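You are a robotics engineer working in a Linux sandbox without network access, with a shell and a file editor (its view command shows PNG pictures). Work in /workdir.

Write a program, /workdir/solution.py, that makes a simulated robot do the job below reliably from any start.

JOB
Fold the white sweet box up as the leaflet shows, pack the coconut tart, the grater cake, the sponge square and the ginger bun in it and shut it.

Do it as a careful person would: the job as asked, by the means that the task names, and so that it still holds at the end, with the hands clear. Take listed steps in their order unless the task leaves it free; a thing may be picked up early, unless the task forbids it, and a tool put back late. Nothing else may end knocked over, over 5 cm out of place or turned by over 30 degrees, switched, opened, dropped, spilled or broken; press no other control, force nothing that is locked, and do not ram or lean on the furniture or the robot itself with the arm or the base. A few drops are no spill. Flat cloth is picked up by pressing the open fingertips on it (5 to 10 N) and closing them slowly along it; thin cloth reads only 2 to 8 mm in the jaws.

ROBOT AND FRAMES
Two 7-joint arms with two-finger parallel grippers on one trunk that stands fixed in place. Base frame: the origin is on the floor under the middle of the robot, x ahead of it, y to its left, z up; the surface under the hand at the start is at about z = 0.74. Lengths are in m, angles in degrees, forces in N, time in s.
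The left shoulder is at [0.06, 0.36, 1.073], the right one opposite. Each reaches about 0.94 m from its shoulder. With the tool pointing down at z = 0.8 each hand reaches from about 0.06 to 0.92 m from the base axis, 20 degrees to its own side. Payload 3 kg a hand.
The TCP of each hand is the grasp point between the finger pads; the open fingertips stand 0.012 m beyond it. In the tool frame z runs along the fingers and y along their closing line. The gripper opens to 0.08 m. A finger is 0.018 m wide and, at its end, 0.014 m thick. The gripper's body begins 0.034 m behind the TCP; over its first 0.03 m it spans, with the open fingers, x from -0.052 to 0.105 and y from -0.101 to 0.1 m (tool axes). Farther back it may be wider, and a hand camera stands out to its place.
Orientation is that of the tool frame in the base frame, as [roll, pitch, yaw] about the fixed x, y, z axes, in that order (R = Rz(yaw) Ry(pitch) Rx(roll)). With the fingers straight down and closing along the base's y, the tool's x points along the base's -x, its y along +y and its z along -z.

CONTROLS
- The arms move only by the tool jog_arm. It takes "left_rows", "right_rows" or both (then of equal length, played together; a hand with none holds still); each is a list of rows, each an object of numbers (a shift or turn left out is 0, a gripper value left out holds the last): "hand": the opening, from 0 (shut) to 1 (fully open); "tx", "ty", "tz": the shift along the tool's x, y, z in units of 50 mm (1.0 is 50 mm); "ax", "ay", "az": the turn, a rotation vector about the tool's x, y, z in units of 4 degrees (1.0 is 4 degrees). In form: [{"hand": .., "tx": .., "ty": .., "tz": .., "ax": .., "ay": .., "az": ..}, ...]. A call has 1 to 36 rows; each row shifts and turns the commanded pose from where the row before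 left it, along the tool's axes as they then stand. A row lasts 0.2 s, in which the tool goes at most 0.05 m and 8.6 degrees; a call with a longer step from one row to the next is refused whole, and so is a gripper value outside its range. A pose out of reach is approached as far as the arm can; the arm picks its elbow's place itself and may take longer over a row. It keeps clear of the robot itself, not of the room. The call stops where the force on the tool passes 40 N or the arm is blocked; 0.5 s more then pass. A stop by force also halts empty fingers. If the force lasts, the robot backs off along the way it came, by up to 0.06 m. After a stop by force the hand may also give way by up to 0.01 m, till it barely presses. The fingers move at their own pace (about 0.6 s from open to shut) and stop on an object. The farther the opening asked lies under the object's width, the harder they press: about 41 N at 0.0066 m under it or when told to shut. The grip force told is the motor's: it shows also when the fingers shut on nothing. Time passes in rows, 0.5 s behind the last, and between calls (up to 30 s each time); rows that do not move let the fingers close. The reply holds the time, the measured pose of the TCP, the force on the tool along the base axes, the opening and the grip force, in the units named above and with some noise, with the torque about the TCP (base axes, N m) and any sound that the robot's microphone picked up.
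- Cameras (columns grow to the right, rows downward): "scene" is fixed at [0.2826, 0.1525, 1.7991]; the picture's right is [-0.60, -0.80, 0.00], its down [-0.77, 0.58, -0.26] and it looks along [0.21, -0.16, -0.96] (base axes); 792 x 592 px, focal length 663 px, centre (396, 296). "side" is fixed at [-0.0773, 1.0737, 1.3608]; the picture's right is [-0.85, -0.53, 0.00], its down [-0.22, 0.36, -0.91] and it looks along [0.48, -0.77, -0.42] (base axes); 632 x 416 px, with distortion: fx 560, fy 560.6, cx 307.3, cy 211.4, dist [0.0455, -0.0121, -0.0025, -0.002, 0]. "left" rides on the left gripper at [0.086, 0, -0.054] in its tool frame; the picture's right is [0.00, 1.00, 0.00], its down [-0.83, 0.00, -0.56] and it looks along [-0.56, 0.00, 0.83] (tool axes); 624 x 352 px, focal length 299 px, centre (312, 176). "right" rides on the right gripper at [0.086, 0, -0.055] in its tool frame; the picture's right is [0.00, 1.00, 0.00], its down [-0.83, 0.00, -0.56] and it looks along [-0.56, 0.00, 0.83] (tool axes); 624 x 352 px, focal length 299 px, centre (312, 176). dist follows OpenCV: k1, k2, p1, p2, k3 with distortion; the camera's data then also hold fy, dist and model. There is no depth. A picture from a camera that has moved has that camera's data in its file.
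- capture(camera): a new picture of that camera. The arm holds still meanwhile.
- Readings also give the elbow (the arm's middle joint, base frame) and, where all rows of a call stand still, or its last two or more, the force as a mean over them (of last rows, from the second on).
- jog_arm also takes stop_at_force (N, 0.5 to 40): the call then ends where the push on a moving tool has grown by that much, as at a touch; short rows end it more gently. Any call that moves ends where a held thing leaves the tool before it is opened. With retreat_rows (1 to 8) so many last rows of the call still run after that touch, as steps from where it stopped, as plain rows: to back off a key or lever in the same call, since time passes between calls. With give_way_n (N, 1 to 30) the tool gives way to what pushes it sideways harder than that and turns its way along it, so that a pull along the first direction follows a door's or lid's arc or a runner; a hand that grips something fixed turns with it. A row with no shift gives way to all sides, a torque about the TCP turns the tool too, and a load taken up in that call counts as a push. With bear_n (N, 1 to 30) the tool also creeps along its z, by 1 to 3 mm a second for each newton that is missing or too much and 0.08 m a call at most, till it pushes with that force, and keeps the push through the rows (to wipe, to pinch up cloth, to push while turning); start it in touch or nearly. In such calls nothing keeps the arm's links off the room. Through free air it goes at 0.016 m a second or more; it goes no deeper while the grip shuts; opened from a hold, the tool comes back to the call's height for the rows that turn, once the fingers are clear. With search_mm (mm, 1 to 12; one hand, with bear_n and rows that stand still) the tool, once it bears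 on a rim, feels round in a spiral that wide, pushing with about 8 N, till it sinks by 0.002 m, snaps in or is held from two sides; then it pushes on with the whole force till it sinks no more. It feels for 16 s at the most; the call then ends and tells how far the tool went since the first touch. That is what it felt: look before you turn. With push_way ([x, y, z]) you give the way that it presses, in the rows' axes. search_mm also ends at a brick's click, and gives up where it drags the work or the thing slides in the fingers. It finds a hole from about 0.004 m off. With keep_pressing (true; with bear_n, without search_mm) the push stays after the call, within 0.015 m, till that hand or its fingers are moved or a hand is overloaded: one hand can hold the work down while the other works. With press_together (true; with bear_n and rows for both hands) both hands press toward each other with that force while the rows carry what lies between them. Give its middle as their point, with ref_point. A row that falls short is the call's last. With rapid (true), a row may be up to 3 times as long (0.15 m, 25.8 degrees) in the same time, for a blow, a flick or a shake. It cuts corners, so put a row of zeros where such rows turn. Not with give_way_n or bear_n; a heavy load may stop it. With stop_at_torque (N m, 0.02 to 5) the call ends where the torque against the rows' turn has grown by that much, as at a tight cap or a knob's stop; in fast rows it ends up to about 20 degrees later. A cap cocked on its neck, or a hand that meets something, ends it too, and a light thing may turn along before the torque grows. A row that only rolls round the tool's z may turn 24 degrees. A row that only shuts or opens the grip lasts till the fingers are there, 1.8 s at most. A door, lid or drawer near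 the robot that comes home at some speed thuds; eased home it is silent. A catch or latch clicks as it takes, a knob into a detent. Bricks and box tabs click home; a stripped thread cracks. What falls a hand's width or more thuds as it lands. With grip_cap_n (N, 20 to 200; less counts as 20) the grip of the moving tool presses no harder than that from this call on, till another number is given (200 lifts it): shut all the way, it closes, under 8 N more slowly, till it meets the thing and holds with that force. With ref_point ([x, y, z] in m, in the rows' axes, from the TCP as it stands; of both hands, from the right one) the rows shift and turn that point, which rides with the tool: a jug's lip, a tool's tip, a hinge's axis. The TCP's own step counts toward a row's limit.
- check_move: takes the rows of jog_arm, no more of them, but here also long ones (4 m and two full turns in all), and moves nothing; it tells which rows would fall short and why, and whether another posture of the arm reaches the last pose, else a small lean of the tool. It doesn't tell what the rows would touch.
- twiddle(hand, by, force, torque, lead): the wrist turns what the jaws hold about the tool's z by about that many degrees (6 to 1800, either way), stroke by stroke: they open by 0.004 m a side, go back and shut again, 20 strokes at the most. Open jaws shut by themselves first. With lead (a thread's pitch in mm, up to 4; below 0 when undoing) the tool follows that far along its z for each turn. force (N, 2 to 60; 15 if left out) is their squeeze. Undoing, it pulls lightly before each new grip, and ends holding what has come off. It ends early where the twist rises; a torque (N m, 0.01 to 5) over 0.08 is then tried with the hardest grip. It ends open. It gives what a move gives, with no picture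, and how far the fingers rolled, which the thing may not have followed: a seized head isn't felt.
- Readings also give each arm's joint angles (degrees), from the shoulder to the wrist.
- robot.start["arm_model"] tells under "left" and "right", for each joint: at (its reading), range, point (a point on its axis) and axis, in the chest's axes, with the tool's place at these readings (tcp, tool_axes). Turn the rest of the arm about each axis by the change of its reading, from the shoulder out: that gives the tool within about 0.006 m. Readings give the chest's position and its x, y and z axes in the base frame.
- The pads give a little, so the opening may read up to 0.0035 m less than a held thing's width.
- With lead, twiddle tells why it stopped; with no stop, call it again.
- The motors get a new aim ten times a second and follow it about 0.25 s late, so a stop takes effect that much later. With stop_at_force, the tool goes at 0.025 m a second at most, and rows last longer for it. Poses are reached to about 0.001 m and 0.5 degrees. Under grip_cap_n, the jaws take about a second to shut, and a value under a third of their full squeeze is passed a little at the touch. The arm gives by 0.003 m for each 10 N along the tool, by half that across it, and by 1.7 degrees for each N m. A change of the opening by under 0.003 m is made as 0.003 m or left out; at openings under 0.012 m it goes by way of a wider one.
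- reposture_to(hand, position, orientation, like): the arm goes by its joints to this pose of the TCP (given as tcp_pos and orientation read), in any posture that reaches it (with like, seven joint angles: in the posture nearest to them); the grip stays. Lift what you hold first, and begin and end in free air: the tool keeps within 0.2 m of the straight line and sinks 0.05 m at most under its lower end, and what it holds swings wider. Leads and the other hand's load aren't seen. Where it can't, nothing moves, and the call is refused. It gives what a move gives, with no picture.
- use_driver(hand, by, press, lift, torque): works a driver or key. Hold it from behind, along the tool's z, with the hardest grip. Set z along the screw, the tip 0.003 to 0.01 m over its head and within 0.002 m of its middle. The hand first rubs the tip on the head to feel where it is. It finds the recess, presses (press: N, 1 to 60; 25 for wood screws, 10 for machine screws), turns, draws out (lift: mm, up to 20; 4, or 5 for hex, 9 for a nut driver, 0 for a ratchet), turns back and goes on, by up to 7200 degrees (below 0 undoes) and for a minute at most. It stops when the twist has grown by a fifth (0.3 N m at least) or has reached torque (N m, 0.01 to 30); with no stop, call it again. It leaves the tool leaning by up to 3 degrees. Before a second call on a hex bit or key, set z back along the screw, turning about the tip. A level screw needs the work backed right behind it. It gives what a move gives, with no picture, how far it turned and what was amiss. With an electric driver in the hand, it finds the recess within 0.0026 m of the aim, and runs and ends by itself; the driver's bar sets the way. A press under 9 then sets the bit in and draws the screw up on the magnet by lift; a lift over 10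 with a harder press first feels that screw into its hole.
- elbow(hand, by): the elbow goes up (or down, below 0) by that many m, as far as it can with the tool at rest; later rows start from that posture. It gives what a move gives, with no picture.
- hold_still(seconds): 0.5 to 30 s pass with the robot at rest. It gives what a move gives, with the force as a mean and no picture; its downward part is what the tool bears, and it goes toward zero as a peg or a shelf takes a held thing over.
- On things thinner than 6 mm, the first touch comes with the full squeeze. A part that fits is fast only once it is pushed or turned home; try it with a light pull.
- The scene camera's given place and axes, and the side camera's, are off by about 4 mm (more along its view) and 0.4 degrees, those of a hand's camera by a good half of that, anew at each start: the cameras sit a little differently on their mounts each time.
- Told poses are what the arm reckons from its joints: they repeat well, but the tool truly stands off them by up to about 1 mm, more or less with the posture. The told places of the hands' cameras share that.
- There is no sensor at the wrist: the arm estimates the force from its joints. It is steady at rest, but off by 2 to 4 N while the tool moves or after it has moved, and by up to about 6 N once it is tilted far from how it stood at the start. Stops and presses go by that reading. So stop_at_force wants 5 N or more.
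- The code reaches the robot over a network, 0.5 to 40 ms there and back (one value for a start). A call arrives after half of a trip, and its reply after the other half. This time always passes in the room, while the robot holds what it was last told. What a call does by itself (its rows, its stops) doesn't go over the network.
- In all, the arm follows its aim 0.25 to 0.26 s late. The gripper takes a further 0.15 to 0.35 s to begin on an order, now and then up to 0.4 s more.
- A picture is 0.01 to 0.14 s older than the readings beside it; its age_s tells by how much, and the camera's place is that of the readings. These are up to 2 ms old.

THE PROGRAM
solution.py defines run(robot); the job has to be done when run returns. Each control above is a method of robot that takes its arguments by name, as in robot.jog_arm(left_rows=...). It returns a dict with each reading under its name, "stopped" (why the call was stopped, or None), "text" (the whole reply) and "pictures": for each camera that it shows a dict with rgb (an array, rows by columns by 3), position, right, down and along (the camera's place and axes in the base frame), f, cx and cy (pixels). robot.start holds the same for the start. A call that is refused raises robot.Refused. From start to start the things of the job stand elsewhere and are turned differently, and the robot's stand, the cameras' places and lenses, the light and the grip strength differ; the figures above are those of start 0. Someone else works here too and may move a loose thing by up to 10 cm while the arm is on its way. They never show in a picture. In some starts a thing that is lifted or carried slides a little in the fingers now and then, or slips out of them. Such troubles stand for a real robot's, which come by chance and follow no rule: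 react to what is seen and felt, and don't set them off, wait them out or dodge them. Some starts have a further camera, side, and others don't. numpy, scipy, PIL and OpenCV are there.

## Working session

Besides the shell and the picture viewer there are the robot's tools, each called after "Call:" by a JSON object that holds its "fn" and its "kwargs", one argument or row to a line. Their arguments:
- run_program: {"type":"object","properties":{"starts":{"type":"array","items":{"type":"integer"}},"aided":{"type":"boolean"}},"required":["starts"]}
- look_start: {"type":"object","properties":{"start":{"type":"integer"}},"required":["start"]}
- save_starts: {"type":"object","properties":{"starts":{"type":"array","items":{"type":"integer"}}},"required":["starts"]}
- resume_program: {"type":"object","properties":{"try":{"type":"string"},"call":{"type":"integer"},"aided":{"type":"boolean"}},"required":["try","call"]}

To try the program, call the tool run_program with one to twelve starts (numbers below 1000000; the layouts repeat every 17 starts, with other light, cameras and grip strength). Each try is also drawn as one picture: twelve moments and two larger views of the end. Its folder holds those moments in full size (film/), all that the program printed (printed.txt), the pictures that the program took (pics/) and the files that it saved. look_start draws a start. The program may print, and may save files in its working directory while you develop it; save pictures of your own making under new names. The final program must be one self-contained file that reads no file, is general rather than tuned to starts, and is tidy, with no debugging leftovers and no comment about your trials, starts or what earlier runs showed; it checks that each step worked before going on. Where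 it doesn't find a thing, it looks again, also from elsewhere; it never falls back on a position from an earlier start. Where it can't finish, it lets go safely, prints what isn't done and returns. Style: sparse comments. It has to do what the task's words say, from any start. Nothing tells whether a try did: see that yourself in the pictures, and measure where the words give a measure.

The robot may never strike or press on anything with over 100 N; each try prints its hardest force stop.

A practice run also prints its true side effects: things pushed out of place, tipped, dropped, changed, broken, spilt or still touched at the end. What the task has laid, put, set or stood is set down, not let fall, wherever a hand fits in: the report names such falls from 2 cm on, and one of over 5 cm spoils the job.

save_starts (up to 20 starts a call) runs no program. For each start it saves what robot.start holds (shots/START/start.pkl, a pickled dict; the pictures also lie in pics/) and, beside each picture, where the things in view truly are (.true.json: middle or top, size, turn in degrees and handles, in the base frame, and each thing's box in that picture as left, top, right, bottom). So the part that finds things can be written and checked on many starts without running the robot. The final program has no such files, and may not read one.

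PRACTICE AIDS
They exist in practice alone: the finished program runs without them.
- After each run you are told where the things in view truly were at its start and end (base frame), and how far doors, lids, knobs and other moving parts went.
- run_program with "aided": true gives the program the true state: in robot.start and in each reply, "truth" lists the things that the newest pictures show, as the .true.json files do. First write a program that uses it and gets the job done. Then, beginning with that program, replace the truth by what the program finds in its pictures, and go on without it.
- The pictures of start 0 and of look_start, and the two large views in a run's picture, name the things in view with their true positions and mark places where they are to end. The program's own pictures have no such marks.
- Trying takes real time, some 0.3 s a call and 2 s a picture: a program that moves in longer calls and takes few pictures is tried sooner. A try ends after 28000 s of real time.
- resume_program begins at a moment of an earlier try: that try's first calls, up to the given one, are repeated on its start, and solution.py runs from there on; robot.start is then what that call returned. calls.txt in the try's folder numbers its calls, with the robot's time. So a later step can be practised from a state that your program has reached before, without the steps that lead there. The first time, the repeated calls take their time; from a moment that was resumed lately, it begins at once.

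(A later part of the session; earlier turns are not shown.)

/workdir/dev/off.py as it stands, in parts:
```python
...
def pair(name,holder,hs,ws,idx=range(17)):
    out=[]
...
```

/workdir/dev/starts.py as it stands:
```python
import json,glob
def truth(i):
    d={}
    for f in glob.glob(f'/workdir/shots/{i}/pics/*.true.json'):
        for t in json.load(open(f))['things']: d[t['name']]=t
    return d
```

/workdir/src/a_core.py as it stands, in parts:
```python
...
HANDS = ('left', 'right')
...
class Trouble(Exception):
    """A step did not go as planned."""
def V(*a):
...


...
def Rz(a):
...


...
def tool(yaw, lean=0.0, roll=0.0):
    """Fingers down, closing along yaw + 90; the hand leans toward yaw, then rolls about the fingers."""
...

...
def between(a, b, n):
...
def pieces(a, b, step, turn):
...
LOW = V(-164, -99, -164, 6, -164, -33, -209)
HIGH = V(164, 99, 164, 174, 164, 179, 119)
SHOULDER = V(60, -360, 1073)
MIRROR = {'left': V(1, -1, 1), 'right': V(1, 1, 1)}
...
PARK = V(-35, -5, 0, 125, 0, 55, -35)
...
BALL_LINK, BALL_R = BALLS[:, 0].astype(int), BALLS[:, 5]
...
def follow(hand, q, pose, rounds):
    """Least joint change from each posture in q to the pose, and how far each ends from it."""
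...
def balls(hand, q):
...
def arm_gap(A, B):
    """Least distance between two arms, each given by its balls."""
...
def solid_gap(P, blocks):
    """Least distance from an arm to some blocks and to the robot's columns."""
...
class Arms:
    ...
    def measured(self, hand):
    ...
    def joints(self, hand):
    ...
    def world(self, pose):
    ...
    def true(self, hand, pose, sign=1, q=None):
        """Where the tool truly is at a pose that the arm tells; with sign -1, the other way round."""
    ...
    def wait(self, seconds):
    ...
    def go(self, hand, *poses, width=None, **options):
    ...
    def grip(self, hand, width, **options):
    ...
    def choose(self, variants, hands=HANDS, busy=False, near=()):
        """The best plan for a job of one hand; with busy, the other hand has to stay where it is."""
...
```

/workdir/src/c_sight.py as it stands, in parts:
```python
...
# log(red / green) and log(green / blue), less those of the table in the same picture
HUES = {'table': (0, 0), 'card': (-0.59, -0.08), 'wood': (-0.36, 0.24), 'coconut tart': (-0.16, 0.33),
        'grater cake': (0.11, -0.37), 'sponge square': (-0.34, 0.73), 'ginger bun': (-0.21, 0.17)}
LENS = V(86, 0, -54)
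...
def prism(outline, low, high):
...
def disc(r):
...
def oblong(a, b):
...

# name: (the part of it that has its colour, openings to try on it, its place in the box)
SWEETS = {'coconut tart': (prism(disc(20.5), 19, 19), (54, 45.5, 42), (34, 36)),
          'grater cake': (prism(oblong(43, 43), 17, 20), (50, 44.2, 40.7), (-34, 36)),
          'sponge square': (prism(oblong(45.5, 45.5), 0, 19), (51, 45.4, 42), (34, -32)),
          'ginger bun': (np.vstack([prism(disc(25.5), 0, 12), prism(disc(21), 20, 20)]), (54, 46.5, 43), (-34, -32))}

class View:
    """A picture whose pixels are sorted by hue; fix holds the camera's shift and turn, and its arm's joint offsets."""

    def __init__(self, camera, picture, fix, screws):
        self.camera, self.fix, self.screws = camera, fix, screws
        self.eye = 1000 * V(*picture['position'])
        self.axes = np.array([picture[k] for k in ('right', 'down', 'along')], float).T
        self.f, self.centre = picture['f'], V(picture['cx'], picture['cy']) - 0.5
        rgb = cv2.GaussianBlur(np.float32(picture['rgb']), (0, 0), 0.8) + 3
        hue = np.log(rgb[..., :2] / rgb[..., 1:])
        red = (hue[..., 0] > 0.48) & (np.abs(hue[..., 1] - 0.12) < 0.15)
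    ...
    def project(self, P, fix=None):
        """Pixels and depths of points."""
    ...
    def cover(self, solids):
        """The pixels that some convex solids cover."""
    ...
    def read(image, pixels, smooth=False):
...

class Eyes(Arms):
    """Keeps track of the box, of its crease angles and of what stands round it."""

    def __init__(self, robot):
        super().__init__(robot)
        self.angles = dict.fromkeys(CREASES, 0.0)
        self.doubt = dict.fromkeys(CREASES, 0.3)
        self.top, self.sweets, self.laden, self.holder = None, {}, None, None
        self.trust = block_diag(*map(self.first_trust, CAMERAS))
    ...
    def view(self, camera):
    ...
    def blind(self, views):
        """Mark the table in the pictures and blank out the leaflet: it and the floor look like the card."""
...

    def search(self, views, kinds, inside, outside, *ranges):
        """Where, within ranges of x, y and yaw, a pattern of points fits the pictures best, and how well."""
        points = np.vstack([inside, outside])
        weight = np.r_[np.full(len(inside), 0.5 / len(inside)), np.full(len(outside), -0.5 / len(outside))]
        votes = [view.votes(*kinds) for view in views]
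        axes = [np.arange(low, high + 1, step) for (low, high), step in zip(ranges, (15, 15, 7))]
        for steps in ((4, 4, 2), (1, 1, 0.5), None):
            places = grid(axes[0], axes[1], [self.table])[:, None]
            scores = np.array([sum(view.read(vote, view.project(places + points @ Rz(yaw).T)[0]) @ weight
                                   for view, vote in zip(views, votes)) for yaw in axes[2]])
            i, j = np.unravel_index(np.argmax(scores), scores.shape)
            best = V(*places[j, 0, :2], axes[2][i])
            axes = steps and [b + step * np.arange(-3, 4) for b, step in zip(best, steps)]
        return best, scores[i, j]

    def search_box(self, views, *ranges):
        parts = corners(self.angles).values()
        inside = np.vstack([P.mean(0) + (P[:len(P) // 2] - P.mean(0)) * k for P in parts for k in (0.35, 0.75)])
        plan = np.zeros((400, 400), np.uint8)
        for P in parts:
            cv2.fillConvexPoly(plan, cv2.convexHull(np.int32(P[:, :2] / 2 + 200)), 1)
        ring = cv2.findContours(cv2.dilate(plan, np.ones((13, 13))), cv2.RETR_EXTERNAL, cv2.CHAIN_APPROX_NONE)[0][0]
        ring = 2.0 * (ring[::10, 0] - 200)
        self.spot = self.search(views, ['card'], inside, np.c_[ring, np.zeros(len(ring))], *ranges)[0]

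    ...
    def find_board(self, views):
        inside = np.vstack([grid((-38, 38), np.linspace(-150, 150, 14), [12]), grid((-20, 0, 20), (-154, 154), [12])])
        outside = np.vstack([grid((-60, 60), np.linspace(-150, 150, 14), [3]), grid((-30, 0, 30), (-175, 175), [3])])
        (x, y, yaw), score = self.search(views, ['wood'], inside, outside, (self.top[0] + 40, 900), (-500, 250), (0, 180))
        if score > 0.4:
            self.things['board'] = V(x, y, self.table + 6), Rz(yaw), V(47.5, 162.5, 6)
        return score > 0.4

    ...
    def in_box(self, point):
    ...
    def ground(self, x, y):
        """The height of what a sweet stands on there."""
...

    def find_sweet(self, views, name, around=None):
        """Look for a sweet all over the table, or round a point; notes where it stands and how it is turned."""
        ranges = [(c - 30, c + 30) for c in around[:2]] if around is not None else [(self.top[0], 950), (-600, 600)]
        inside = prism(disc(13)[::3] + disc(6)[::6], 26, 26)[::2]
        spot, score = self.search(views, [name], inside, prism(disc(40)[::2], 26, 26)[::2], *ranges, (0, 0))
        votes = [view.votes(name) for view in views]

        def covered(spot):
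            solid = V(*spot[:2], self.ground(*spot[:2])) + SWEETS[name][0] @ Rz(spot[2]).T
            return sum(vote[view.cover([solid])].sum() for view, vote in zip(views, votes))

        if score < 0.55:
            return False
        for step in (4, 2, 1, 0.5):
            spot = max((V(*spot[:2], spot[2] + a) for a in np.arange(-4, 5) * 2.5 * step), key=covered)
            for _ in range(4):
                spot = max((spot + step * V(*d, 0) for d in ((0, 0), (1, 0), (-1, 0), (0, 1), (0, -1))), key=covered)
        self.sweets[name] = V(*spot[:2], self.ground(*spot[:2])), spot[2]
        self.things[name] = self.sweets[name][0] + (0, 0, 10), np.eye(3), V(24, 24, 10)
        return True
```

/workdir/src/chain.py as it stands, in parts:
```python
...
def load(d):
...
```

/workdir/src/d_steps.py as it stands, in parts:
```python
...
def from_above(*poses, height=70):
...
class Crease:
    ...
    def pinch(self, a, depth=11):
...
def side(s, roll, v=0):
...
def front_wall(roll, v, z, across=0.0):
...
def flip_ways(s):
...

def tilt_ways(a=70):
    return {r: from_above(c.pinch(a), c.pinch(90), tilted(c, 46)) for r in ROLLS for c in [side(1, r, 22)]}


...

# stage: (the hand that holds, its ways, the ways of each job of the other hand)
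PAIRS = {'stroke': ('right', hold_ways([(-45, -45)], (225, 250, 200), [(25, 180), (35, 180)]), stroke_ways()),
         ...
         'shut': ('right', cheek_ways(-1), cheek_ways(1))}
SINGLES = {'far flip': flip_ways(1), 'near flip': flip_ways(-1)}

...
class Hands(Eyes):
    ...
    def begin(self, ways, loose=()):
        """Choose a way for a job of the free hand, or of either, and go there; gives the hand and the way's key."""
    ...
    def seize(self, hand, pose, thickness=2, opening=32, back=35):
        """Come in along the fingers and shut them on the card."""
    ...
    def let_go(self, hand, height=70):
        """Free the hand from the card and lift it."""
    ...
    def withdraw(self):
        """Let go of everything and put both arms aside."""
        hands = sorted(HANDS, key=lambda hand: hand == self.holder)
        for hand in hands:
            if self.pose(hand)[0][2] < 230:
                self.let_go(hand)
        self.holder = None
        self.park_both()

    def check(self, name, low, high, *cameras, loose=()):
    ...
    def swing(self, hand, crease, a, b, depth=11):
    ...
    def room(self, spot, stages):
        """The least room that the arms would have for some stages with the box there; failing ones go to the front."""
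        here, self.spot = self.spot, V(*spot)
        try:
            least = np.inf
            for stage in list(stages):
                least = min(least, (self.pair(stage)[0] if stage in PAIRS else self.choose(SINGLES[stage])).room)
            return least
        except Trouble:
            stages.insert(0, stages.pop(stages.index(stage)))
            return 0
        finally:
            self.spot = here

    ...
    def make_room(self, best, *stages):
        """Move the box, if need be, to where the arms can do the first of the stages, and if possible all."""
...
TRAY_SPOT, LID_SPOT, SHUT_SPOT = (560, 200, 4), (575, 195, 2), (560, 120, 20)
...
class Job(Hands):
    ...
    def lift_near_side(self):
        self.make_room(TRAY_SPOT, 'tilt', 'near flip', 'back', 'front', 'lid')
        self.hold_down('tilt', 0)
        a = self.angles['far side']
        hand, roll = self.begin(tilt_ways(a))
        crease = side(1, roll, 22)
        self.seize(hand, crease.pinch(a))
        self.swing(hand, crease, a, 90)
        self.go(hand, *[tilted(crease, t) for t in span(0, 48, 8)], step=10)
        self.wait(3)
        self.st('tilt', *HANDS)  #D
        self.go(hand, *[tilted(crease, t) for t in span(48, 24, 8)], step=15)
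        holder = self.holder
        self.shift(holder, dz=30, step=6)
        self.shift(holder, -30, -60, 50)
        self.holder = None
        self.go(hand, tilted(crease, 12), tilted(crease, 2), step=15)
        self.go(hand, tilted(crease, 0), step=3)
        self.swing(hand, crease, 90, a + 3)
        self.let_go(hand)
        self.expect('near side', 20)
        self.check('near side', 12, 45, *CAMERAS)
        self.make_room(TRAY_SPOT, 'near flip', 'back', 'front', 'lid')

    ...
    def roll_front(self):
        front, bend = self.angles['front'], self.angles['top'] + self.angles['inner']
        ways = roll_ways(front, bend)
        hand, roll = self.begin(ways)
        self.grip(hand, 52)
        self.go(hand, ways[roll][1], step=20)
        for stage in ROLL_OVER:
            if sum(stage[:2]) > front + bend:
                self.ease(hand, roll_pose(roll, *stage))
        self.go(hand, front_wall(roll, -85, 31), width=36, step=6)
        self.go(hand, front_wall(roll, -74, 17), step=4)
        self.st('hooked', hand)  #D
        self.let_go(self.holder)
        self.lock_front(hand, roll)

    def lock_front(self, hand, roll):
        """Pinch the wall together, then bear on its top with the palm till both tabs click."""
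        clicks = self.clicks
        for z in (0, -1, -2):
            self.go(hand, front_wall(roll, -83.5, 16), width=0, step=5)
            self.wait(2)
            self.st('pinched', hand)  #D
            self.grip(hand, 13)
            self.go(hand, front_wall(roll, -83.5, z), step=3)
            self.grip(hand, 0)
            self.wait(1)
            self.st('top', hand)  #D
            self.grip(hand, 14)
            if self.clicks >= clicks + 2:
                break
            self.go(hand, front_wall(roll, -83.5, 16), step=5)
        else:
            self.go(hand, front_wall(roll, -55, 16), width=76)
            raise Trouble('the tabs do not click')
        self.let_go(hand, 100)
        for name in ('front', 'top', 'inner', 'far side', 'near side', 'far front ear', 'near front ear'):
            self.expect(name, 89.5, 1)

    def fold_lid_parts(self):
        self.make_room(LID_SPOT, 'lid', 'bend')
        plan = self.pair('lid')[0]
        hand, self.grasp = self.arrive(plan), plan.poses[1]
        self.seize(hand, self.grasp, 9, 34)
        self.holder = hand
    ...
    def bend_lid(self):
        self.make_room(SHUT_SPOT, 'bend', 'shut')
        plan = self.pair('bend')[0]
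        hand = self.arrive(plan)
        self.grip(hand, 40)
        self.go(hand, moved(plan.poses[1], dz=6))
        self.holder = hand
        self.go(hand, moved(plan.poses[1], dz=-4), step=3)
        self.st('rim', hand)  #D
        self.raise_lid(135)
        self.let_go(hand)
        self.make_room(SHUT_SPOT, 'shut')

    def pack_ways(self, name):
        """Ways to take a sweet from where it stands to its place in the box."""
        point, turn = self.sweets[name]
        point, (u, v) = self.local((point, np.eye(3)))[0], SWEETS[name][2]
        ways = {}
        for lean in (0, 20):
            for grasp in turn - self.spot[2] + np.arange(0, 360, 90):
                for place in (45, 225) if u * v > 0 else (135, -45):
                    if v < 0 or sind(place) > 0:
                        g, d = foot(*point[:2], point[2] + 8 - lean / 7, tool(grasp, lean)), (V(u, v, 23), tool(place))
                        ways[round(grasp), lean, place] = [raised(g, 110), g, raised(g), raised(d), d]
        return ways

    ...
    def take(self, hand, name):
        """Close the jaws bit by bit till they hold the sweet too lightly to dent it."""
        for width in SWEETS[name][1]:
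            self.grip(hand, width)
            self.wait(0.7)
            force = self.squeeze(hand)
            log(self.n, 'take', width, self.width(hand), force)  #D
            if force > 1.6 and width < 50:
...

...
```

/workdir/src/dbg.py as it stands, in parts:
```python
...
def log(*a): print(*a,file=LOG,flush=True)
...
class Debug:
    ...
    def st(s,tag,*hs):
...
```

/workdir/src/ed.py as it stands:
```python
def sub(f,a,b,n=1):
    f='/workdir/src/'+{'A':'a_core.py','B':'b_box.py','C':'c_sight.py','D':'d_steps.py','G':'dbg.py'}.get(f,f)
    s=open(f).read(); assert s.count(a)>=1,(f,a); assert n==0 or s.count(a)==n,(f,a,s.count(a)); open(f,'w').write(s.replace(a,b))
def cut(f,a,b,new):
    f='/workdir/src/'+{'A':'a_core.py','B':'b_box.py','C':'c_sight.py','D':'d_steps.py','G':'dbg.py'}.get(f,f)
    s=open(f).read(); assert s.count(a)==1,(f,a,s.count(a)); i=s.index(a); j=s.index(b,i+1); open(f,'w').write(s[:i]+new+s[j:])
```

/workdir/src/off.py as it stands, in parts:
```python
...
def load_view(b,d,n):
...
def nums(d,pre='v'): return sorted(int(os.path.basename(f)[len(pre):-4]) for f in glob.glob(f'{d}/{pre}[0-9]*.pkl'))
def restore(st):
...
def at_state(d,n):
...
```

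```bash
cd /workdir; f() { sed -E 's/(LS|RS|LB|RB|LF|RF)\??=[0-9-]+ //g' | cut -c1-190; }; for s in 0 8 10 2 4; do echo "## $s"; grep -A12 -B2 " hooked " runs/100_start$s/log.txt | grep -vE "plan|==|make_room|look|seize|back up" | f; done; echo; tail -22 runs/100_start2/log.txt | cut -c1-150; echo; tail -12 runs/100_start1/log.txt | cut -c1-150;  tail -5 runs/100_start10/log.txt | cut -c1-150
```

```text
## 0
281 roll r[  0. -89.  55.] e[0.2 1.1 4.6] w52.1/0 FW=89 WT=98 IW=22 box[-0.8  0.4  1. ] 0 t0
282 roll r[  0. -94.  48.] e[-0.   2.8  4.7] w52.6/2 FW=89 WT=98 IW=46 box[-0.8  0.4  1. ] 0 t0
284 hooked r[ -1. -73.  31.] e[-0.5  0.6  1.6] w35.6/1 FW=88 WT=97 IW=49 box[-0.8 -0.6  1. ] 0 t0
288 pinched r[ -0. -84.  30.] e[-0.  -0.2  2.2] w9.0/41 FW=90 WT=70 IW=110 box[-0.8 -0.6  2. ] 0 t0
292 top r[  2. -82.  21.] e[1.7 1.  8.6] w8.8/41 FW=90 WT=71 IW=109 box[0.3 1.4 2. ] 0 t0
296 pinched r[ -0. -84.  28.] e[-0.  -0.6 -0.2] w8.8/41 FW=90 WT=70 IW=110 box[-1.8 -0.6  8. ] 0 t0
300 top r[  2. -83.  21.] e[2.4 0.5 9.5] w8.8/37 FW=90 WT=71 IW=109 box[0.2 0.4 2. ] 0 t0
304 pinched r[  0. -84.  29.] e[ 0.1 -0.3  0.6] w8.8/41 FW=90 WT=70 IW=110 box[-0.8 -0.6  2. ] 0 t0
307 jog_arm TEXT [] STOP stopped in row 1 (right hand): the force on the tool passed its limit at 40 N (the readings are from after the stop); the commanded pose is now the measured one
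307 TROUBLE stopped in row 1 (right hand): the force on the tool passed its limit at 40 N (the readings are from after the stop); the commanded pose is now the measured one
307 halt l[ -2. 135.  81.] e[ 0.  -0.  -0.2] w69.5/0 r[  2. -83.  21.] e[0. 0. 0.] w9.0/41 FW=90 WT=75 IW=105 box[0.2 0.4 2. ] 0 t0
END t=444 pics 78
## 8
299 roll r[ -1. -88.  54.] e[-0.5  1.3  4.2] w52.4/0 FW=89 WT=98 IW=17 box[0.1 0.1 1. ] 0 t0
300 roll r[ -1. -93.  47.] e[-0.7  3.5  4.2] w53.1/2 FW=89 WT=98 IW=42 box[0.1 0.1 1. ] 0 t0
302 hooked r[ -1. -73.  31.] e[-1.1  0.8  1.6] w36.5/1 FW=88 WT=97 IW=46 box[0.1 0.1 1. ] 0 t0
306 pinched r[ -0. -84.  29.] e[-0.4 -0.2  1.3] w19.8/20 FW=90 WT=87 IW=75 box[ 0.8 -4.9  1. ] 0 t0
310 top r[  1. -83.  26.] e[ 1.1  0.9 14.4] w20.0/20 FW=90 WT=84 IW=79 box[ 0.8 -4.9  1. ] 0 t0
314 pinched r[ -0. -84.  28.] e[-0.3 -0.7  0.1] w9.2/18 FW=90 WT=72 IW=109 box[ 0.  -0.9  8. ] 0 t0
318 top r[  1. -84.  19.] e[ 0.7 -0.   8.3] w13.7/19 FW=89 WT=71 IW=103 box[ 1.  -1.9  1. ] 0 t0
322 pinched r[ -1. -84.  28.] e[-0.9 -0.3 -0.2] w9.2/23 FW=90 WT=70 IW=110 box[0.1 0.1 2. ] 0 t0
326 top r[  1. -83.  19.] e[1.1 0.2 9.1] w9.2/23 FW=90 WT=72 IW=108 box[1.1 0.1 2. ] 0 t0
328 jog_arm TEXT ['heard: click, click'] STOP None
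329 TROUBLE the tabs do not click
329 halt l[ -2. 134.  81.] e[-0.2  0.1 -0. ] w70.0/0 r[ -1. -56.  28.] e[-0.7 -0.6 -0.3] w76.3/0 FW=90 WT=81 IW=98 box[ 0.6 12.1  1. ] 0 t0
END t=474 pics 84
## 10
297 roll r[ -0. -88.  54.] e[-0.3  1.3  3.7] w52.3/0 FW=90 WT=97 IW=20 box[ 0.  -0.2  1. ] 0 t0
298 roll r[ -0. -93.  48.] e[-0.2  3.5  4.8] w52.8/2 FW=90 WT=98 IW=42 box[ 0.  -0.2  1. ] 0 t0
300 hooked r[ -1. -73.  30.] e[-0.5  0.8  1.2] w35.9/0 FW=90 WT=98 IW=46 box[-0.  -1.2  1. ] 0 t0
304 pinched r[ -0. -83.  30.] e[-0.4  0.1  1.6] w9.1/34 FW=90 WT=72 IW=108 box[ 0.  -0.2  2. ] 0 t0
306 jog_arm TEXT ['heard: click, click'] STOP None
308 top r[  0. -82.  18.] e[0.3 1.8 6.2] w9.1/34 FW=90 WT=87 IW=94 box[0.1 1.8 2. ] 0 t0
## 2
288 roll r[  1. -88.  54.] e[0.9 2.  4. ] w52.2/0 FW=90 WT=98 IW=19 box[-0.   0.5  1. ] 0 t0
289 roll r[  0. -93.  47.] e[0.4 3.7 4.3] w52.7/2 FW=90 WT=98 IW=44 box[-0.   0.5  1. ] 0 t0
291 hooked r[  0. -73.  30.] e[0.2 0.7 1. ] w36.0/1 FW=90 WT=97 IW=48 box[-0.1 -0.5  1. ] -1 t0
295 pinched r[  1. -84.  29.] e[ 0.7 -0.2  0.8] w9.0/32 FW=90 WT=70 IW=110 box[-0.1 -0.5  2. ] 0 t0
299 top r[  2. -84.  20.] e[ 1.9 -0.1  7.9] w11.2/22 FW=90 WT=70 IW=107 box[-0.1 -1.5  2. ] 0 t0
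303 pinched r[  0. -84.  27.] e[ 0.3 -0.1 -1.3] w9.0/32 FW=90 WT=70 IW=110 box[-1.1 -0.4  2. ] -1 t0
307 top r[  1. -83.  20.] e[1.4 0.9 8.9] w9.0/32 FW=90 WT=72 IW=108 box[-0.   0.5  2. ] 0 t0
309 jog_arm TEXT ['heard: click, click'] STOP None
311 pinched r[  1. -84.  27.] e[ 0.9 -0.4 -0.9] w9.2/32 FW=90 WT=82 IW=98 box[-0.1 -0.5  2. ] 0 t0
315 top r[  1. -82.  18.] e[1.1 1.3 8.2] w9.2/32 FW=90 WT=89 IW=92 box[-1.   0.6  2. ] 0 t0
## 4
279 roll r[ -0. -89.  55.] e[-0.1  0.5  4.6] w52.2/0 FW=88 WT=97 IW=22 box[-0.2  0.6  1. ] -0 t0
280 roll r[ -0. -93.  48.] e[-0.1  3.7  5.5] w53.1/2 FW=88 WT=98 IW=42 box[-0.2  0.6  1. ] -0 t0
282 hooked r[ -0. -74.  31.] e[-0.2  0.2  2.2] w36.2/0 FW=88 WT=97 IW=47 box[-0.2 -0.4  1. ] -0 t0
286 pinched r[  0. -84.  30.] e[ 0.1 -0.2  1.8] w17.7/26 FW=90 WT=80 IW=85 box[-0.6 -5.4  1. ] -0 t0
290 top r[  1. -83.  20.] e[1.4 0.6 8. ] w9.0/30 FW=90 WT=72 IW=109 box[0.8 0.5 2. ] -0 t0
292 jog_arm TEXT ['heard: click, click'] STOP None
294 pinched r[ -0. -84.  28.] e[-0.2 -0.3 -0.1] w9.3/30 FW=90 WT=81 IW=99 box[-0.3 -1.4  2. ] -0 t0
298 top r[  1. -82.  18.] e[0.9 1.1 7.4] w9.3/30 FW=90 WT=86 IW=94 box[0.8 0.5 2. ] -0 t0

517 keep 44.6 3.1
521 keep 44.6 2.6999999999999997
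524 look rs d1 sh0.98 [565. 202.   3.] err[ 0.2  0.2 -0.1] RB=96(88) 0.4s
527 keep 44.8 3.0333333333333337
529 placed r[ 35. -32.  25.] e[0.6 0.3 1.2] w44.6/3 RS=89 RF=90 RB=88 LF=90 FW=89 BW=45 WT=86 IW=93 LS=89 RW?=60 LB=89 LID?=20 LW?=60 FL?=100 box[-0.2
532 sweet ('sponge square', array([ 37.9, -34.7,   3. ]), array([ 0.7, -0.6]), 0, 0.753, 0)
532 == pack ginger bun t=764
532 plan r (-72, 0, 45) room 59
536 sweet ('ginger bun', array([ 123.1, -352.5,   12. ]), array([ 2., -9.]), 24, 0.762, 0)
542 take 54 53.6 0.06666666666666667
543 jog_arm TEXT [] STOP stopped in row 1 (right hand): the held thing left the tool; the commanded pose is now the measured one
548 take 46.5 46.4 0.8333333333333334
549 jog_arm TEXT [] STOP stopped in row 1 (right hand): the held thing left the tool; the commanded pose is now the measured one
554 take 43 43.4 4.066666666666666
557 keep 43.2 1.2
561 keep 43.2 1.3999999999999997
564 look rs d1 sh0.98 [566. 203.   3.] err[1.  0.9 0.1] RB=96(88) 0.4s
567 keep 43.2 1.4333333333333333
569 placed r[-34. -32.  23.] e[ 0.2 -0.3 -0.3] w43.2/1 RS=89 RF=90 RB=88 LF=90 FW=89 BW=45 WT=86 IW=93 LS=89 RW?=60 LB=88 LID?=20 LW?=60 FL?=100 box[-
572 TROUBLE the ginger bun is not in the box
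572 halt l[-44. 466. 336.] e[ 0.5  0.2 -0.4] w58.0/0 r[-34. -33. 109.] e[ 0.5 -0.6 -0.6] w57.2/0 RS=89 RF=90 RB=88 LF=90 FW=89 BW=45 WT=86 IW=93 LS=89
END t=812 pics 122

91 carry [377.5 222.3 -15. ] [464. 235.  16.]
91 plan l 180 room 15
94 look ls d0 sh0.97 [378. 222. -15.] err[ 0.5 -0.7  0. ]  0.4s
98 seize l[102.  40.  45.] e[-0.3  0.1 -0. ] w2.1/33 RS=62 box[-1.9  1.2  2. ] -0 t0
104 look ls d1 sh0.97 [464. 234.  16.] err[ 1.1 -1.1 -0. ]  0.4s
104 make_room tilt 12.1s
104 plan r (-104, -45, 225, 25, 180) room 39
108 look rs d0 sh0.97 [464. 234.  16.] err[ 1.  -1.1 -0. ]  0.4s
111 hold r[-107.  -49.   18.] e[ 0.2 -0.5  8. ] w0.0/26 RS=61 box[0.3 1.  2. ] -0 t0
111 TROUBLE no posture reaches the work
111 halt l[113.  41. 115.] e[-0.1  0.5  0. ] w22.2/0 r[-107.  -49.   18.] e[ 0.2 -0.5  8. ] w0.0/26 RS=61 box[0.3 1.  2. ] -0 t0
END t=183 pics 33
420 make_room shut 0.2s
420 == pack coconut tart t=610
420 TROUBLE no posture reaches the work
420 halt l[ -1. 297. 179.] e[-0.  -1.5 -0. ] w0.0/24 r[  -1. -108.  125.] e[-0.5  0.3 -0.2] w40.3/0 LS=89 LB?=88 LF=90 FW=89 RS=89 LW=60 WT=85 RB?=89 
END t=610 pics 108
```

```bash
cd /workdir; cat src/off.py src/sv.py; ls runs/100_start1/*.pkl | grep -E "state|look" | sort -V | tail -4
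```

```text
import sys,pickle,time,json,os; sys.path.insert(0,'/workdir/dev')
os.environ['OPENBLAS_NUM_THREADS']='1'
from starts import truth
for f in ('a_core','b_box','c_sight','d_steps'):
    if os.path.exists(f'/workdir/src/{f}.py'): exec(compile(open(f'/workdir/src/{f}.py').read(),f'/workdir/src/{f}.py','exec'))
np.set_printoptions(suppress=True, precision=1, linewidth=200)
BOX=[(533,143,5),(382,224,-16),(517,191,50),(500,208,-7),(650,253,14),(615,233,-31),(603,341,6),(593,156,24),(594,172,26),(636,156,10),(635,219,5),(574,115,11),(570,195,19),(597,219,11),(564,172,41),(601,178,-2),(609,234,-19)]
log=lambda *a: None
def bot(i,cls=None):
    class R:
        start=pickle.load(open(f'/workdir/shots/{i}/start.pkl','rb'))
        Refused=KeyError
        def capture(camera): return R.start
    return (cls or Eyes)(R)
def draw(b,view,rgb,k=2,reach=3):
    im=rgb[...,::-1].copy(); im[~view.clear]//=2; im=cv2.resize(im,None,fx=k,fy=k,interpolation=cv2.INTER_CUBIC)
    T=b.rim(np.r_[b.spot,list(b.angles.values())][None]); pts=np.einsum('nij,nkj->nki',T[0,RIM_PANEL],RIM)
    for P in b.solids(b.angles):
        n=len(P)//2; cv2.polylines(im,[np.int32((view.project(P[n:])[0]+.5)*k*8)],True,(255,200,0),1,cv2.LINE_AA,3)
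    i,p,nr,sc,_=view.outline(pts,b.solids(b.angles))
    if len(i):
      m=view.edges(p,nr,np.clip(reach*sc,2,22))
      for q,n,d,s in zip(p,nr,m,sc):
        col=(255,0,255) if np.isnan(d) else (0,255,0) if abs(d/s)<2.5*np.hypot(.7,.5/s) else (0,255,255)
        cv2.circle(im,tuple(map(int,(q+.5+n*np.nan_to_num(d))*k)),2,col,-1)
    return im
import glob
def load_view(b,d,n):
    last,camera,pic=pickle.load(open(f'{d}/v{n}.pkl','rb')); pic=dict(pic); pic['rgb']=cv2.imdecode(pic['rgb'],1)
    class R:
        Refused=KeyError
        def capture(camera): return {**last,'text':'','pictures':{camera:pic}}
    b.robot=R; v=b.view(camera); v.rgb=pic['rgb']; v.n=n; return v
def nums(d,pre='v'): return sorted(int(os.path.basename(f)[len(pre):-4]) for f in glob.glob(f'{d}/{pre}[0-9]*.pkl'))
def restore(st):
    b=bot(0,Job)
    for k,v in st.items(): setattr(b,k,v)
    b.fix={c:np.r_[f,np.zeros(13-len(f))] for c,f in b.fix.items()}
    return b
def show(b,views,k=1,cols=2,reach=3,out='/tmp/m.png'):
    ims=[draw(b,v,v.rgb,k,reach) for v in views]; H=max(a.shape[0] for a in ims); W=max(a.shape[1] for a in ims)
    ims=[cv2.copyMakeBorder(a,0,H-a.shape[0],0,W-a.shape[1],0) for a in ims]
    while len(ims)%cols: ims.append(ims[0]*0)
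    cv2.imwrite(out,np.vstack([np.hstack(ims[i:i+cols]) for i in range(0,len(ims),cols)]))
def at_state(d,n):
    st,aim,*last=pickle.load(open(f'{d}/state{n}.pkl','rb')); b=restore(st)
    if last: b.last=last[0]
    else: load_view(b,d,max(k for k in nums(d) if k<=n))
    b.aim=aim; return b
# sv.py dir: redo the survey's calibration and draw it
import sys; sys.path.insert(0,'/workdir/src')
from off import *
def survey(d):
    n=nums(d,'state')[1]; b=at_state(d,n); vs=[k for k in nums(d) if k<=n]
    b.adjust(np.zeros(18)); views=b.blind([load_view(b,d,k) for k in vs]); return b,[views[0]]+views[3:]
if __name__=='__main__':
    np.set_printoptions(precision=2)
    d=sys.argv[1]; b,views=survey(d); print(b.spot); print(b.fit(views,calibrate=True),b.spot,b.fix)
    show(b,[v for v in views if v.camera==sys.argv[2]],k=.9,cols=3)
runs/100_start1/look108.pkl
runs/100_start1/state0.pkl
runs/100_start1/state39.pkl
runs/100_start1/state91.pkl
```

```bash
cd /workdir; cat > /tmp/a.py <<'EOF'
import sys; sys.path.insert(0,'/workdir/src')
from off import *
d='runs/100_start1'
st,vs,*_=pickle.load(open(f'{d}/look108.pkl','rb')); b=restore(st); load_view(b,d,108)
print(b.spot,b.joints('left'),b.joints('right'))
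for a in (70,61):
    ps=b.plans('left',tilt_ways(a)); there=balls('right',b.joints('right'))
    print(a,[(p.key,round(p.room),round(arm_gap(p.body,there).min()-10)) for p in ps])
p=b.pair('tilt'); print([(q.key,q.room,q.path[0],q.path[-1]) for q in p])
d='runs/100_start10'
b=at_state(d,420); print(b.spot,b.sweets,b.things.keys())
W=b.pack_ways('coconut tart'); print(W.keys())
import off
def plans(self, hand, variants, near=()):
        blocks = self.blocks(but=('tray', 'lid', *near))
        for rank, (key, poses) in enumerate(variants.items()):
            way = [self.world(p) for p in poses]
            x, y, _ = way[0][0] * MIRROR[hand] - SHOULDER
            seeds = [(np.degrees(np.arctan2(y, x)) - 0.7 * swivel, 35, swivel, 100, 0, 50, roll)
                     for swivel in (-75, -50, -25, 0, 25, 50, 75) for roll in (-160, -45, 70)]
            q, miss = follow(hand, np.vstack([seeds, self.joints(hand)]), way[0], 22)
            q = q[miss < 1]
            path, worst = [q], np.zeros(len(q))
            for a, b in zip(way, way[1:]):
                for pose in between(a, b, pieces(a, b, 70, 20)):
                    q, miss = follow(hand, q, pose, 4)
                    path.append(q)
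                    worst = np.maximum(worst, miss)
            path = np.stack(path, 1)
            body = balls(hand, path)
            slack = np.minimum(np.minimum(path - LOW, HIGH - path).min(-1), path[..., 3] - 28)
            low = (body[..., 2] - BALL_R)[..., BALL_LINK < 7].min(-1) - self.table - 50
            R=np.array([4 * (slack - 2), low, 2 * solid_gap(body, blocks)]).min(2); k=np.argmax(R.min(0)-100*(worst>1))
            print(key,R[:,k],worst[k].round(1),arm_gap(body[k],balls('left',PARK)).min().round())
plans(b,'right',W,('board',*SWEETS))
EOF
python /tmp/a.py
```

```text
[464.1 233.9  16.2] [ 13.3  25.3 -10.3 115.9  14.1  65.7 100.3] [ 56.4  29.1   2.6 130.3   2.   -4.3  -4.8]
70 [(0, 39, 38), (0, 39, 38), (0, 39, 37), (0, 39, 38), (0, 39, 37), (0, 39, 40), (0, 39, 45), (0, 39, 40), (0, 39, 45), (0, 39, 40), (0, 39, 40), (0, 39, 45), (0, 39, 45), (0, 39, 40), (0, 39, 45), (180, 39, 38), (0, 39, 17), (180, 39, 11), (0, 39, 45), (0, 39, 45), (180, 39, -41), (180, 3, 45)]
61 []
[((-104, -45, 225, 25, 180), np.float64(38.73860181075494), array([ 55.8,  29.2,   3. , 130.3,   1.9,  -4.4,  -5. ]), array([ 55.9,  40.1,   2.8, 126.1,   1.7, -11.2,  -5.3])), (0, np.float64(38.73860181075494), array([ 18.3,  20.3, -11.8, 123.3,  14.1,  56.3, -77.1]), array([ 34.5,  -2.4, -22. , 148.7,  -1.6,  33.5, -60. ]))]
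[568.  204.1   2.1] {'coconut tart': (array([ 634. , -253.5,  752. ]), np.float64(-41.5)), 'grater cake': (array([ 666., -179.,  752.]), np.float64(-18.75)), 'sponge square': (array([ 701. , -102.5,  752. ]), np.float64(61.5)), 'ginger bun': (array([732.5, -26. , 752. ]), np.float64(-55.0))} dict_keys(['leaflet', 'board', 'lid', 'tray', 'coconut tart', 'grater cake', 'sponge square', 'ginger bun'])
dict_keys([(-44, 0, 45), (46, 0, 45), (136, 0, 45), (226, 0, 45), (-44, 20, 45), (46, 20, 45), (136, 20, 45), (226, 20, 45)])
(-44, 0, 45) [ 28.5  65.  394.2] 8.6 227.0
(46, 0, 45) [ 28.5  64.5 391.4] 8.6 228.0
(136, 0, 45) [ 27.9  60.7 390.6] 8.7 230.0
(226, 0, 45) [  1.   59.4 403.4] 35.5 228.0
(-44, 20, 45) [  5.7  59.5 404.2] 72.0 252.0
(46, 20, 45) [  3.4  59.5 405.7] 20.8 250.0
(136, 20, 45) [  5.9  59.5 363. ] 40.7 241.0
(226, 20, 45) [  6.3  59.5 357.8] 20.1 243.0
```

```bash
cd /workdir; cat > src/vs.py <<'EOF'
# vs.py dir state name n...: redo find_sweet on saved views and draw it
import sys; sys.path.insert(0,'/workdir/src')
from off import *
d,s,name=sys.argv[1],int(sys.argv[2]),sys.argv[3]
out=[]
for n in map(int,sys.argv[4:]):
    b=at_state(d,s); v=b.blind([load_view(b,d,n)])[0]
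    p=b.true(v.camera,b.measured(v.camera))[0] if v.camera!='scene' else b.sweets[name][0]
    ok=b.find_sweet([v],name,p); print(ok,b.sweets.get(name))
    im=v.rgb[...,::-1].copy(); pal=np.uint8([(0,0,160),(255,255,255),(80,160,200),(0,200,255),(255,0,255),(0,255,255),(30,70,120),(0,0,0),(0,255,0)])
    km=pal[v.kind]; km[~v.clear]//=3
    if ok:
        P=b.sweets[name][0]+SWEETS[name][0]@Rz(b.sweets[name][1]).T
        cv2.polylines(im,[cv2.convexHull(np.int32(v.project(P)[0]))],True,(0,255,0),1)
    out.append(np.hstack([im,km]))
cv2.imwrite('/tmp/m.png',np.vstack(out))
EOF
ls runs/100_start2/v5[3-7]*; python src/vs.py runs/100_start2 532 'ginger bun' 536 572
```

```text
runs/100_start2/v532.pkl
runs/100_start2/v536.pkl
runs/100_start2/v55.pkl
runs/100_start2/v56.pkl
runs/100_start2/v563.pkl
runs/100_start2/v564.pkl
runs/100_start2/v572.pkl
True (array([ 704.1, -144.2,  752. ]), np.float64(-63.75))
False (array([ 715., -144.,  752.]), np.float64(-69.5))
```

View /tmp/m.png

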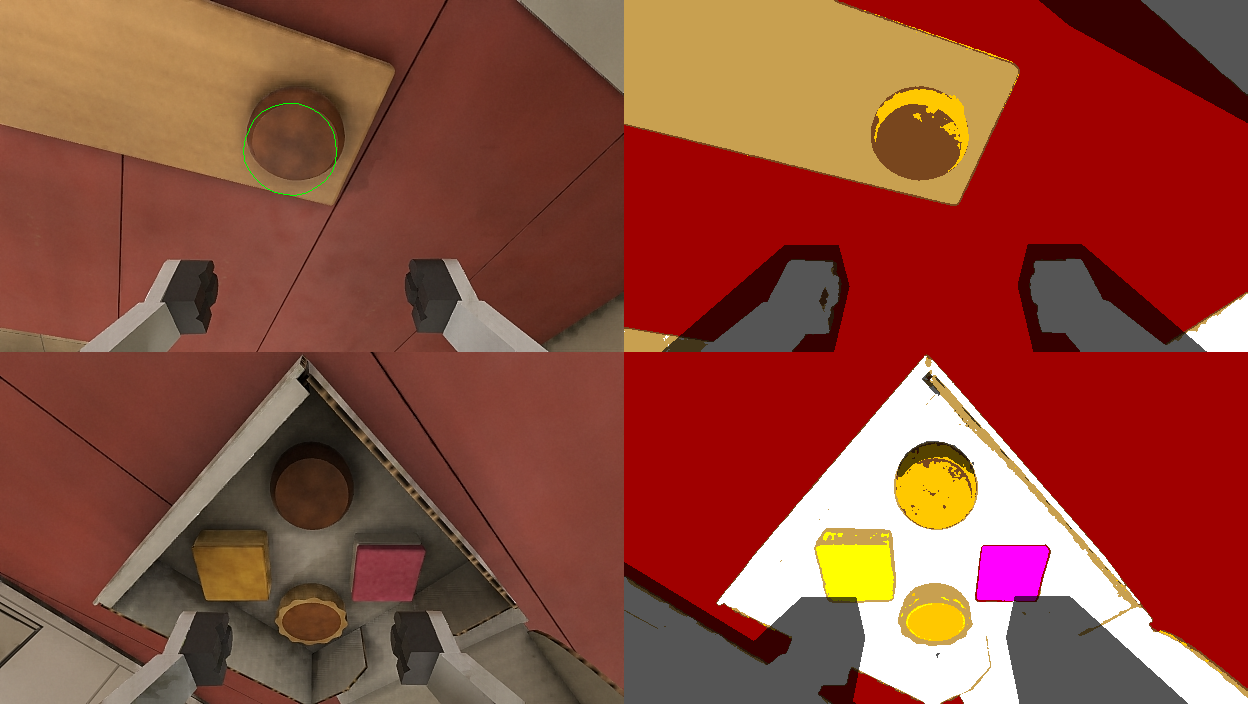

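```bash
cd /workdir; PYTHONPATH=src python - <<'EOF'
from ed import *
cut('D',"    def lock_front(self","        self.let_go(hand, 100)",'''    def lock_front(self, hand, roll):
        """Pinch the wall together, then bear on its top with the palm while the tabs pass their slots."""
        clicks = self.clicks
        for z in (16, 11, 10, 10):
            self.go(hand, front_wall(roll, -83.5, z), step=3)
            self.grip(hand, 0)
            self.wait(2)
            self.st('pinched', hand)  #D
            shut = self.width(hand) < 10.5
            self.grip(hand, self.width(hand) + 5)
            if shut:
                break
        for width, z in ((10.3, 3), (9.6, 2), (10.8, 4), (0, 1), (10, 0), (0, 3)):
            self.go(hand, front_wall(roll, -83.5, z), step=3)
            self.st('palm', hand)  #D
            self.grip(hand, width)
            self.wait(1)
            self.st('slot', hand)  #D
            self.grip(hand, 14)
            self.go(hand, front_wall(roll, -83.5, 7), step=1)
            if self.clicks >= clicks + 2:
                break
        else:
            self.go(hand, front_wall(roll, -55, 16), width=76)
            raise Trouble('the tabs do not click')
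        self.go(hand, front_wall(roll, -83.5, 0), step=3)
        self.st('top', hand)  #D
''')
sub('D',"""        self.go(hand, front_wall(roll, -85, 31), width=36, step=6)
        self.go(hand, front_wall(roll, -74, 17), step=4)
        self.st('hooked', hand)  #D
        self.let_go(self.holder)
""","""        self.go(hand, front_wall(roll, -85, 31), width=36, step=6)
        self.go(hand, front_wall(roll, -74, 17), step=4)
        self.st('hooked', hand)  #D
        self.let_go(self.holder)
""")
# reach
sub('D',"""SINGLES = {'far flip': flip_ways(1), 'near flip': flip_ways(-1)}""",
"""SINGLES = {'far flip': (flip_ways(1), HANDS), 'near flip': (flip_ways(-1), HANDS), 'pack': (place_ways(), ['right'])}""")
sub('D',"self.choose(SINGLES[stage])","self.choose(*SINGLES[stage])")
sub('D',"""# stage: (the hand that holds""","""def place_ways():
    return {yaw: [(V(u, 36, z), tool(yaw + 90 * (u < 0))) for u in (34, -34) for z in (110, 23)] for yaw in [45]}


# stage: (the hand that holds""")
sub('D',"""        self.make_room(SHUT_SPOT, 'bend', 'shut')""","""        self.make_room(SHUT_SPOT, 'bend', 'pack', 'shut')""")
sub('D',"""        self.let_go(hand)
        self.make_room(SHUT_SPOT, 'shut')
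""","""        self.let_go(hand)
        self.make_room(SHUT_SPOT, 'shut', 'pack')
        self.make_room(SHUT_SPOT, 'pack', 'shut')
""")
sub('D',"""        a = self.angles['far side']
        hand, roll = self.begin(tilt_ways(a))
        crease = side(1, roll, 22)
        self.seize(hand, crease.pinch(a))
        self.swing(hand, crease, a, 90)""","""        hand, roll = self.begin(tilt_ways())
        crease = side(1, roll, 22)
        self.seize(hand, crease.pinch(70), opening=40)
        self.swing(hand, crease, 70, 90)""")
sub('D',"self.swing(hand, crease, 90, a + 3)","self.swing(hand, crease, 90, 70)")
sub('D',"""def tilt_ways(a=70):
    return {r: from_above(c.pinch(a), c.pinch(90)""","""def tilt_ways():
    return {r: from_above(c.pinch(70), c.pinch(90)""")
# sweets
sub('C',"""HUES = {'table': (0, 0), 'card': (-0.59, -0.08), 'wood': (-0.36, 0.24), 'coconut tart': (-0.16, 0.33),
        'grater cake': (0.11, -0.37), 'sponge square': (-0.34, 0.73), 'ginger bun': (-0.21, 0.17)}""",
"""HUES = {'table': (0, 0), 'card': (-0.59, -0.08), 'wood': (-0.36, 0.24), 'brown': (-0.16, 0.33),
        'pink': (0.11, -0.37), 'yellow': (-0.34, 0.73), 'dull brown': (-0.21, 0.17)}""")
cut('C',"# name: (the part of it that has","\n\nclass View",'''# name: (the part of it that has its colours, these, openings to try on it, its place in the box)
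BROWN = ('brown', 'dull brown')
SWEETS = {'coconut tart': (prism(disc(20.5), 19, 19), BROWN, (54, 45.5, 42), (34, 36)),
          'grater cake': (prism(oblong(43, 43), 17, 20), ['pink'], (50, 44.2, 40.7), (-34, 36)),
          'sponge square': (prism(oblong(45.5, 45.5), 0, 19), ['yellow'], (51, 45.4, 42), (34, -32)),
          'ginger bun': (np.vstack([prism(disc(25.5), 0, 12), prism(disc(21), 20, 20)]), BROWN, (54, 46.5, 43), (-34, -32))}
''')
sub('D',"SWEETS[name][2]","SWEETS[name][3]")
sub('D',"SWEETS[name][1]","SWEETS[name][2]")
sub('C',"def search(self, views, kinds, inside","def search(self, views, votes, inside")
sub('C',"""        votes = [view.votes(*kinds) for view in views]
        axes =""","""        axes =""")
sub('C',"self.search(views, ['card'], inside","self.search(views, ballot(views, 'card'), inside",2)
sub('C',"self.search(views, ['wood'], inside, outside, (self.top[0] + 40, 900), (-500, 250), (0, 180))","self.search(views, ballot(views, 'wood'), inside, outside,\n                                         (self.top[0] + 40, 900), (-500, 250), (0, 180))")
sub('C',"class Eyes(Arms):","""def ballot(views, *kinds):
    return [view.votes(*kinds) for view in views]


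class Eyes(Arms):""")
s=open('/workdir/src/c_sight.py').read(); i=s.index("    def find_sweet")
s=s[:i]+'''    def find_sweet(self, views, name, around=None):
        """Look for a sweet all over the table, or round a point; notes where it stands and how it is turned."""
        ranges = [(c - 30, c + 30) for c in around[:2]] if around is not None else [(self.top[0], 950), (-600, 600)]
        shape, colours = SWEETS[name][:2]
        inside, outside = prism(disc(13)[::3] + disc(6)[::6], 26, 26)[::2], prism(disc(40)[::2], 26, 26)[::2]
        votes = ballot(views, *colours)

        def masks(spot, size=1.0):
            solid = V(*spot[:2], self.ground(*spot[:2])) + shape * (size, size, 1) @ Rz(spot[2]).T
            return [view.cover([solid]) for view in views]

        def covered(spot, size=1.0):
            return np.concatenate([vote[mask] for vote, mask in zip(votes, masks(spot, size))])

        for _ in range(3):
            spot, score = self.search(views, votes, inside, outside, *ranges, (0, 0))
            if score < 0.55:
                break
            for step in (4, 2, 1, 0.5):
                spot = max((V(*spot[:2], spot[2] + a) for a in np.arange(-4, 5) * 2.5 * step), key=lambda s: covered(s).sum())
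                for _ in range(4):
                    spot = max((spot + step * V(*d, 0) for d in ((0, 0), (1, 0), (-1, 0), (0, 1), (0, -1))),
                               key=lambda s: covered(s).sum())
            own, wide = covered(spot), covered(spot, 1.3)
            fill, spill = np.mean(own > 0), ((wide > 0).sum() - (own > 0).sum()) / (len(wide) - len(own))
            log('  find', name, spot, round(score, 2), round(fill, 2), round(spill, 2))  #D
            if colours is not BROWN or fill > 0.78 and spill < 0.35:
                self.sweets[name] = V(*spot[:2], self.ground(*spot[:2])), spot[2]
                self.things[name] = self.sweets[name][0] + (0, 0, 10), np.eye(3), V(24, 24, 10)
                return True
            votes = [np.where(mask, -1, vote) for vote, mask in zip(votes, masks(spot, 1.5))]
        return False
'''
open('/workdir/src/c_sight.py','w').write(s)
EOF
cat dev/starts.py | head -30; ls shots | tr '\n' ' '; ls -d runs/*/v3.pkl runs/*/v[4-7].pkl | cut -d/ -f2 | sort -u | tr '\n' ' '
```

```text
import json,glob
def truth(i):
    d={}
    for f in glob.glob(f'/workdir/shots/{i}/pics/*.true.json'):
        for t in json.load(open(f))['things']: d[t['name']]=t
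    return d
0 1 10 11 12 13 14 15 16 2 3 4 5 6 7 8 9 084_start0 084_start1 084_start10 084_start11 084_start2 084_start3 084_start4 084_start5 084_start6 084_start7 084_start8 084_start9 086_start3 088_start3 092_start0 092_start1 092_start10 092_start2 092_start7 092_start8 093_start0 093_start10 093_start7 093_start8 100_start0 100_start1 100_start10 100_start2 100_start4 100_start8 
```

```bash
cd /workdir; cat > src/es.py <<'EOF'
# es.py: check find_sweet on saved runs
import sys,re; sys.path.insert(0,'/workdir/src')
from off import *
import off
notes=[]
off.log=lambda *a: notes.append(a[3:])
for d in sys.argv[1:]:
    i=int(d.split('start')[1])%17; T=truth(i); L=open(d+'/log.txt').read()
    ns=nums(d,'state')
    if ns[0]==0:
      for sel in ([0],[0,1,2]):
        b=at_state(d,ns[1]); b.sweets={}; vs=nums(d)[:3]; views=b.blind([load_view(b,d,vs[k]) for k in sel]); out=[]
        for name in SWEETS:
            notes.clear(); ok=b.find_sweet(views,name)
            e=np.linalg.norm(b.sweets[name][0][:2]-1000*V(*T[name]['centre'][:2])) if ok else -1
            out.append(f"{e:.0f}"+(str([tuple(map(float,n[1:])) for n in notes]) if SWEETS[name][1] is BROWN else ''))
        print(d[5:],len(sel),*out)
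    for m in re.finditer(r"(\d+) sweet \('([a-z ]+)'",L):
        n,name=int(m[1]),m[2]; b=at_state(d,max(k for k in ns if k<n)); v=b.blind([load_view(b,d,n)])
        p=b.true(v[0].camera,b.measured(v[0].camera))[0]; notes.clear(); ok=b.find_sweet(v,name,p)
        print('   ',n,name,ok,b.in_box(p) or ok and b.sweets[name][0][:2]-1000*V(*T[name]['centre'][:2]),[tuple(map(float,n)) for n in notes])
EOF
python src/es.py runs/100_* runs/093_start7 runs/084_start{3,5,6,9,11} 2>&1 | cut -c1-200
```

```text
100_start0 1 0[(1.0, 0.7), (0.98, 0.02)] 1 1 1[(0.95, 0.0)]
100_start0 3 0[(1.0, 0.72), (0.97, 0.01)] 2 1 0[(0.93, 0.0)]
100_start1 1 1[(1.0, 0.8), (1.0, 0.08)] 1 1 2[(0.95, 0.0)]
100_start1 3 2[(0.99, 0.06)] 2 1 3[(0.67, 0.02), (0.92, 0.02)]
100_start10 1 1[(1.0, 0.66), (1.0, 0.03)] 1 1 1[(0.96, 0.0)]
100_start10 3 1[(0.97, 0.05)] 1 3 -1[(0.64, 0.02), (0.6, 0.01), (0.07, 0.04)]
100_start2 1 1[(1.0, 0.63), (0.99, 0.02)] 2 5 3[(0.91, 0.04)]
100_start2 3 1[(1.0, 0.72), (0.98, 0.08)] 3 3 3[(0.89, 0.1)]
    434 coconut tart True [-0.5  0.8] [(1.0, 1.0, 0.1)]
    464 coconut tart True True [(1.0, 1.0, 0.11)]
    471 grater cake True [0.3 0.6] [(1.0, 0.95, 0.04)]
    500 grater cake True True [(1.0, 0.94, 0.03)]
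    503 sponge square True [3.3 1.6] [(1.0, 0.94, 0.05)]
    532 sponge square True True [(1.0, 0.91, 0.0)]
    536 ginger bun True [0.6 1.3] [(1.0, 0.98, 0.02)]
100_start4 1 2[(0.98, 0.02)] 1 4 2[(0.59, 0.0), (0.85, 0.03)]
100_start4 3 2[(0.98, 0.05)] 1 3 3[(0.61, 0.01), (0.87, 0.05)]
    426 coconut tart True [0.1 0.8] [(1.0, 1.0, 0.1)]
    456 coconut tart True True [(1.0, 1.0, 0.08)]
    459 grater cake True [-1.7 -0.1] [(1.0, 0.93, 0.03)]
    493 grater cake True True [(1.0, 0.93, 0.02)]
    496 sponge square True [ 2.1 -0. ] [(1.0, 0.93, 0.0)]
    530 sponge square True True [(1.0, 0.87, 0.02)]
    533 ginger bun True [0.5 0.3] [(1.0, 0.95, 0.02)]
    563 ginger bun False True [(1.0, 0.72, 0.0)]
100_start8 1 0[(0.98, 0.03)] 0 1 2[(0.67, 0.0), (0.98, 0.01)]
100_start8 3 0[(0.98, 0.06)] 0 3 -1[(0.68, 0.05), (0.63, 0.03), (0.06, 0.03)]
093_start7 1 1[(0.98, 0.02)] 1 0 0[(0.63, 0.0), (0.96, 0.0)]
093_start7 3 0[(0.99, 0.07)] 2 1 1[(0.67, 0.03), (0.8, 0.03)]
    432 coconut tart True [-1.2  0.9] [(1.0, 1.0, 0.11)]
    461 coconut tart True True [(1.0, 1.0, 0.14)]
    468 grater cake True [-0.3 -0.4] [(1.0, 0.94, 0.04)]
    503 grater cake True True [(1.0, 0.93, 0.02)]
    506 sponge square True [0.8 0.9] [(1.0, 0.96, 0.0)]
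    540 sponge square True True [(1.0, 0.89, 0.0)]
    543 ginger bun True [ 1.1 -0.5] [(1.0, 0.96, 0.04)]
    572 ginger bun True True [(1.0, 0.8, 0.0)]
Traceback (most recent call last):
  File "/workdir/src/es.py", line 10, in <module>
    if ns[0]==0:
       ~~^^^
IndexError: list index out of range
```

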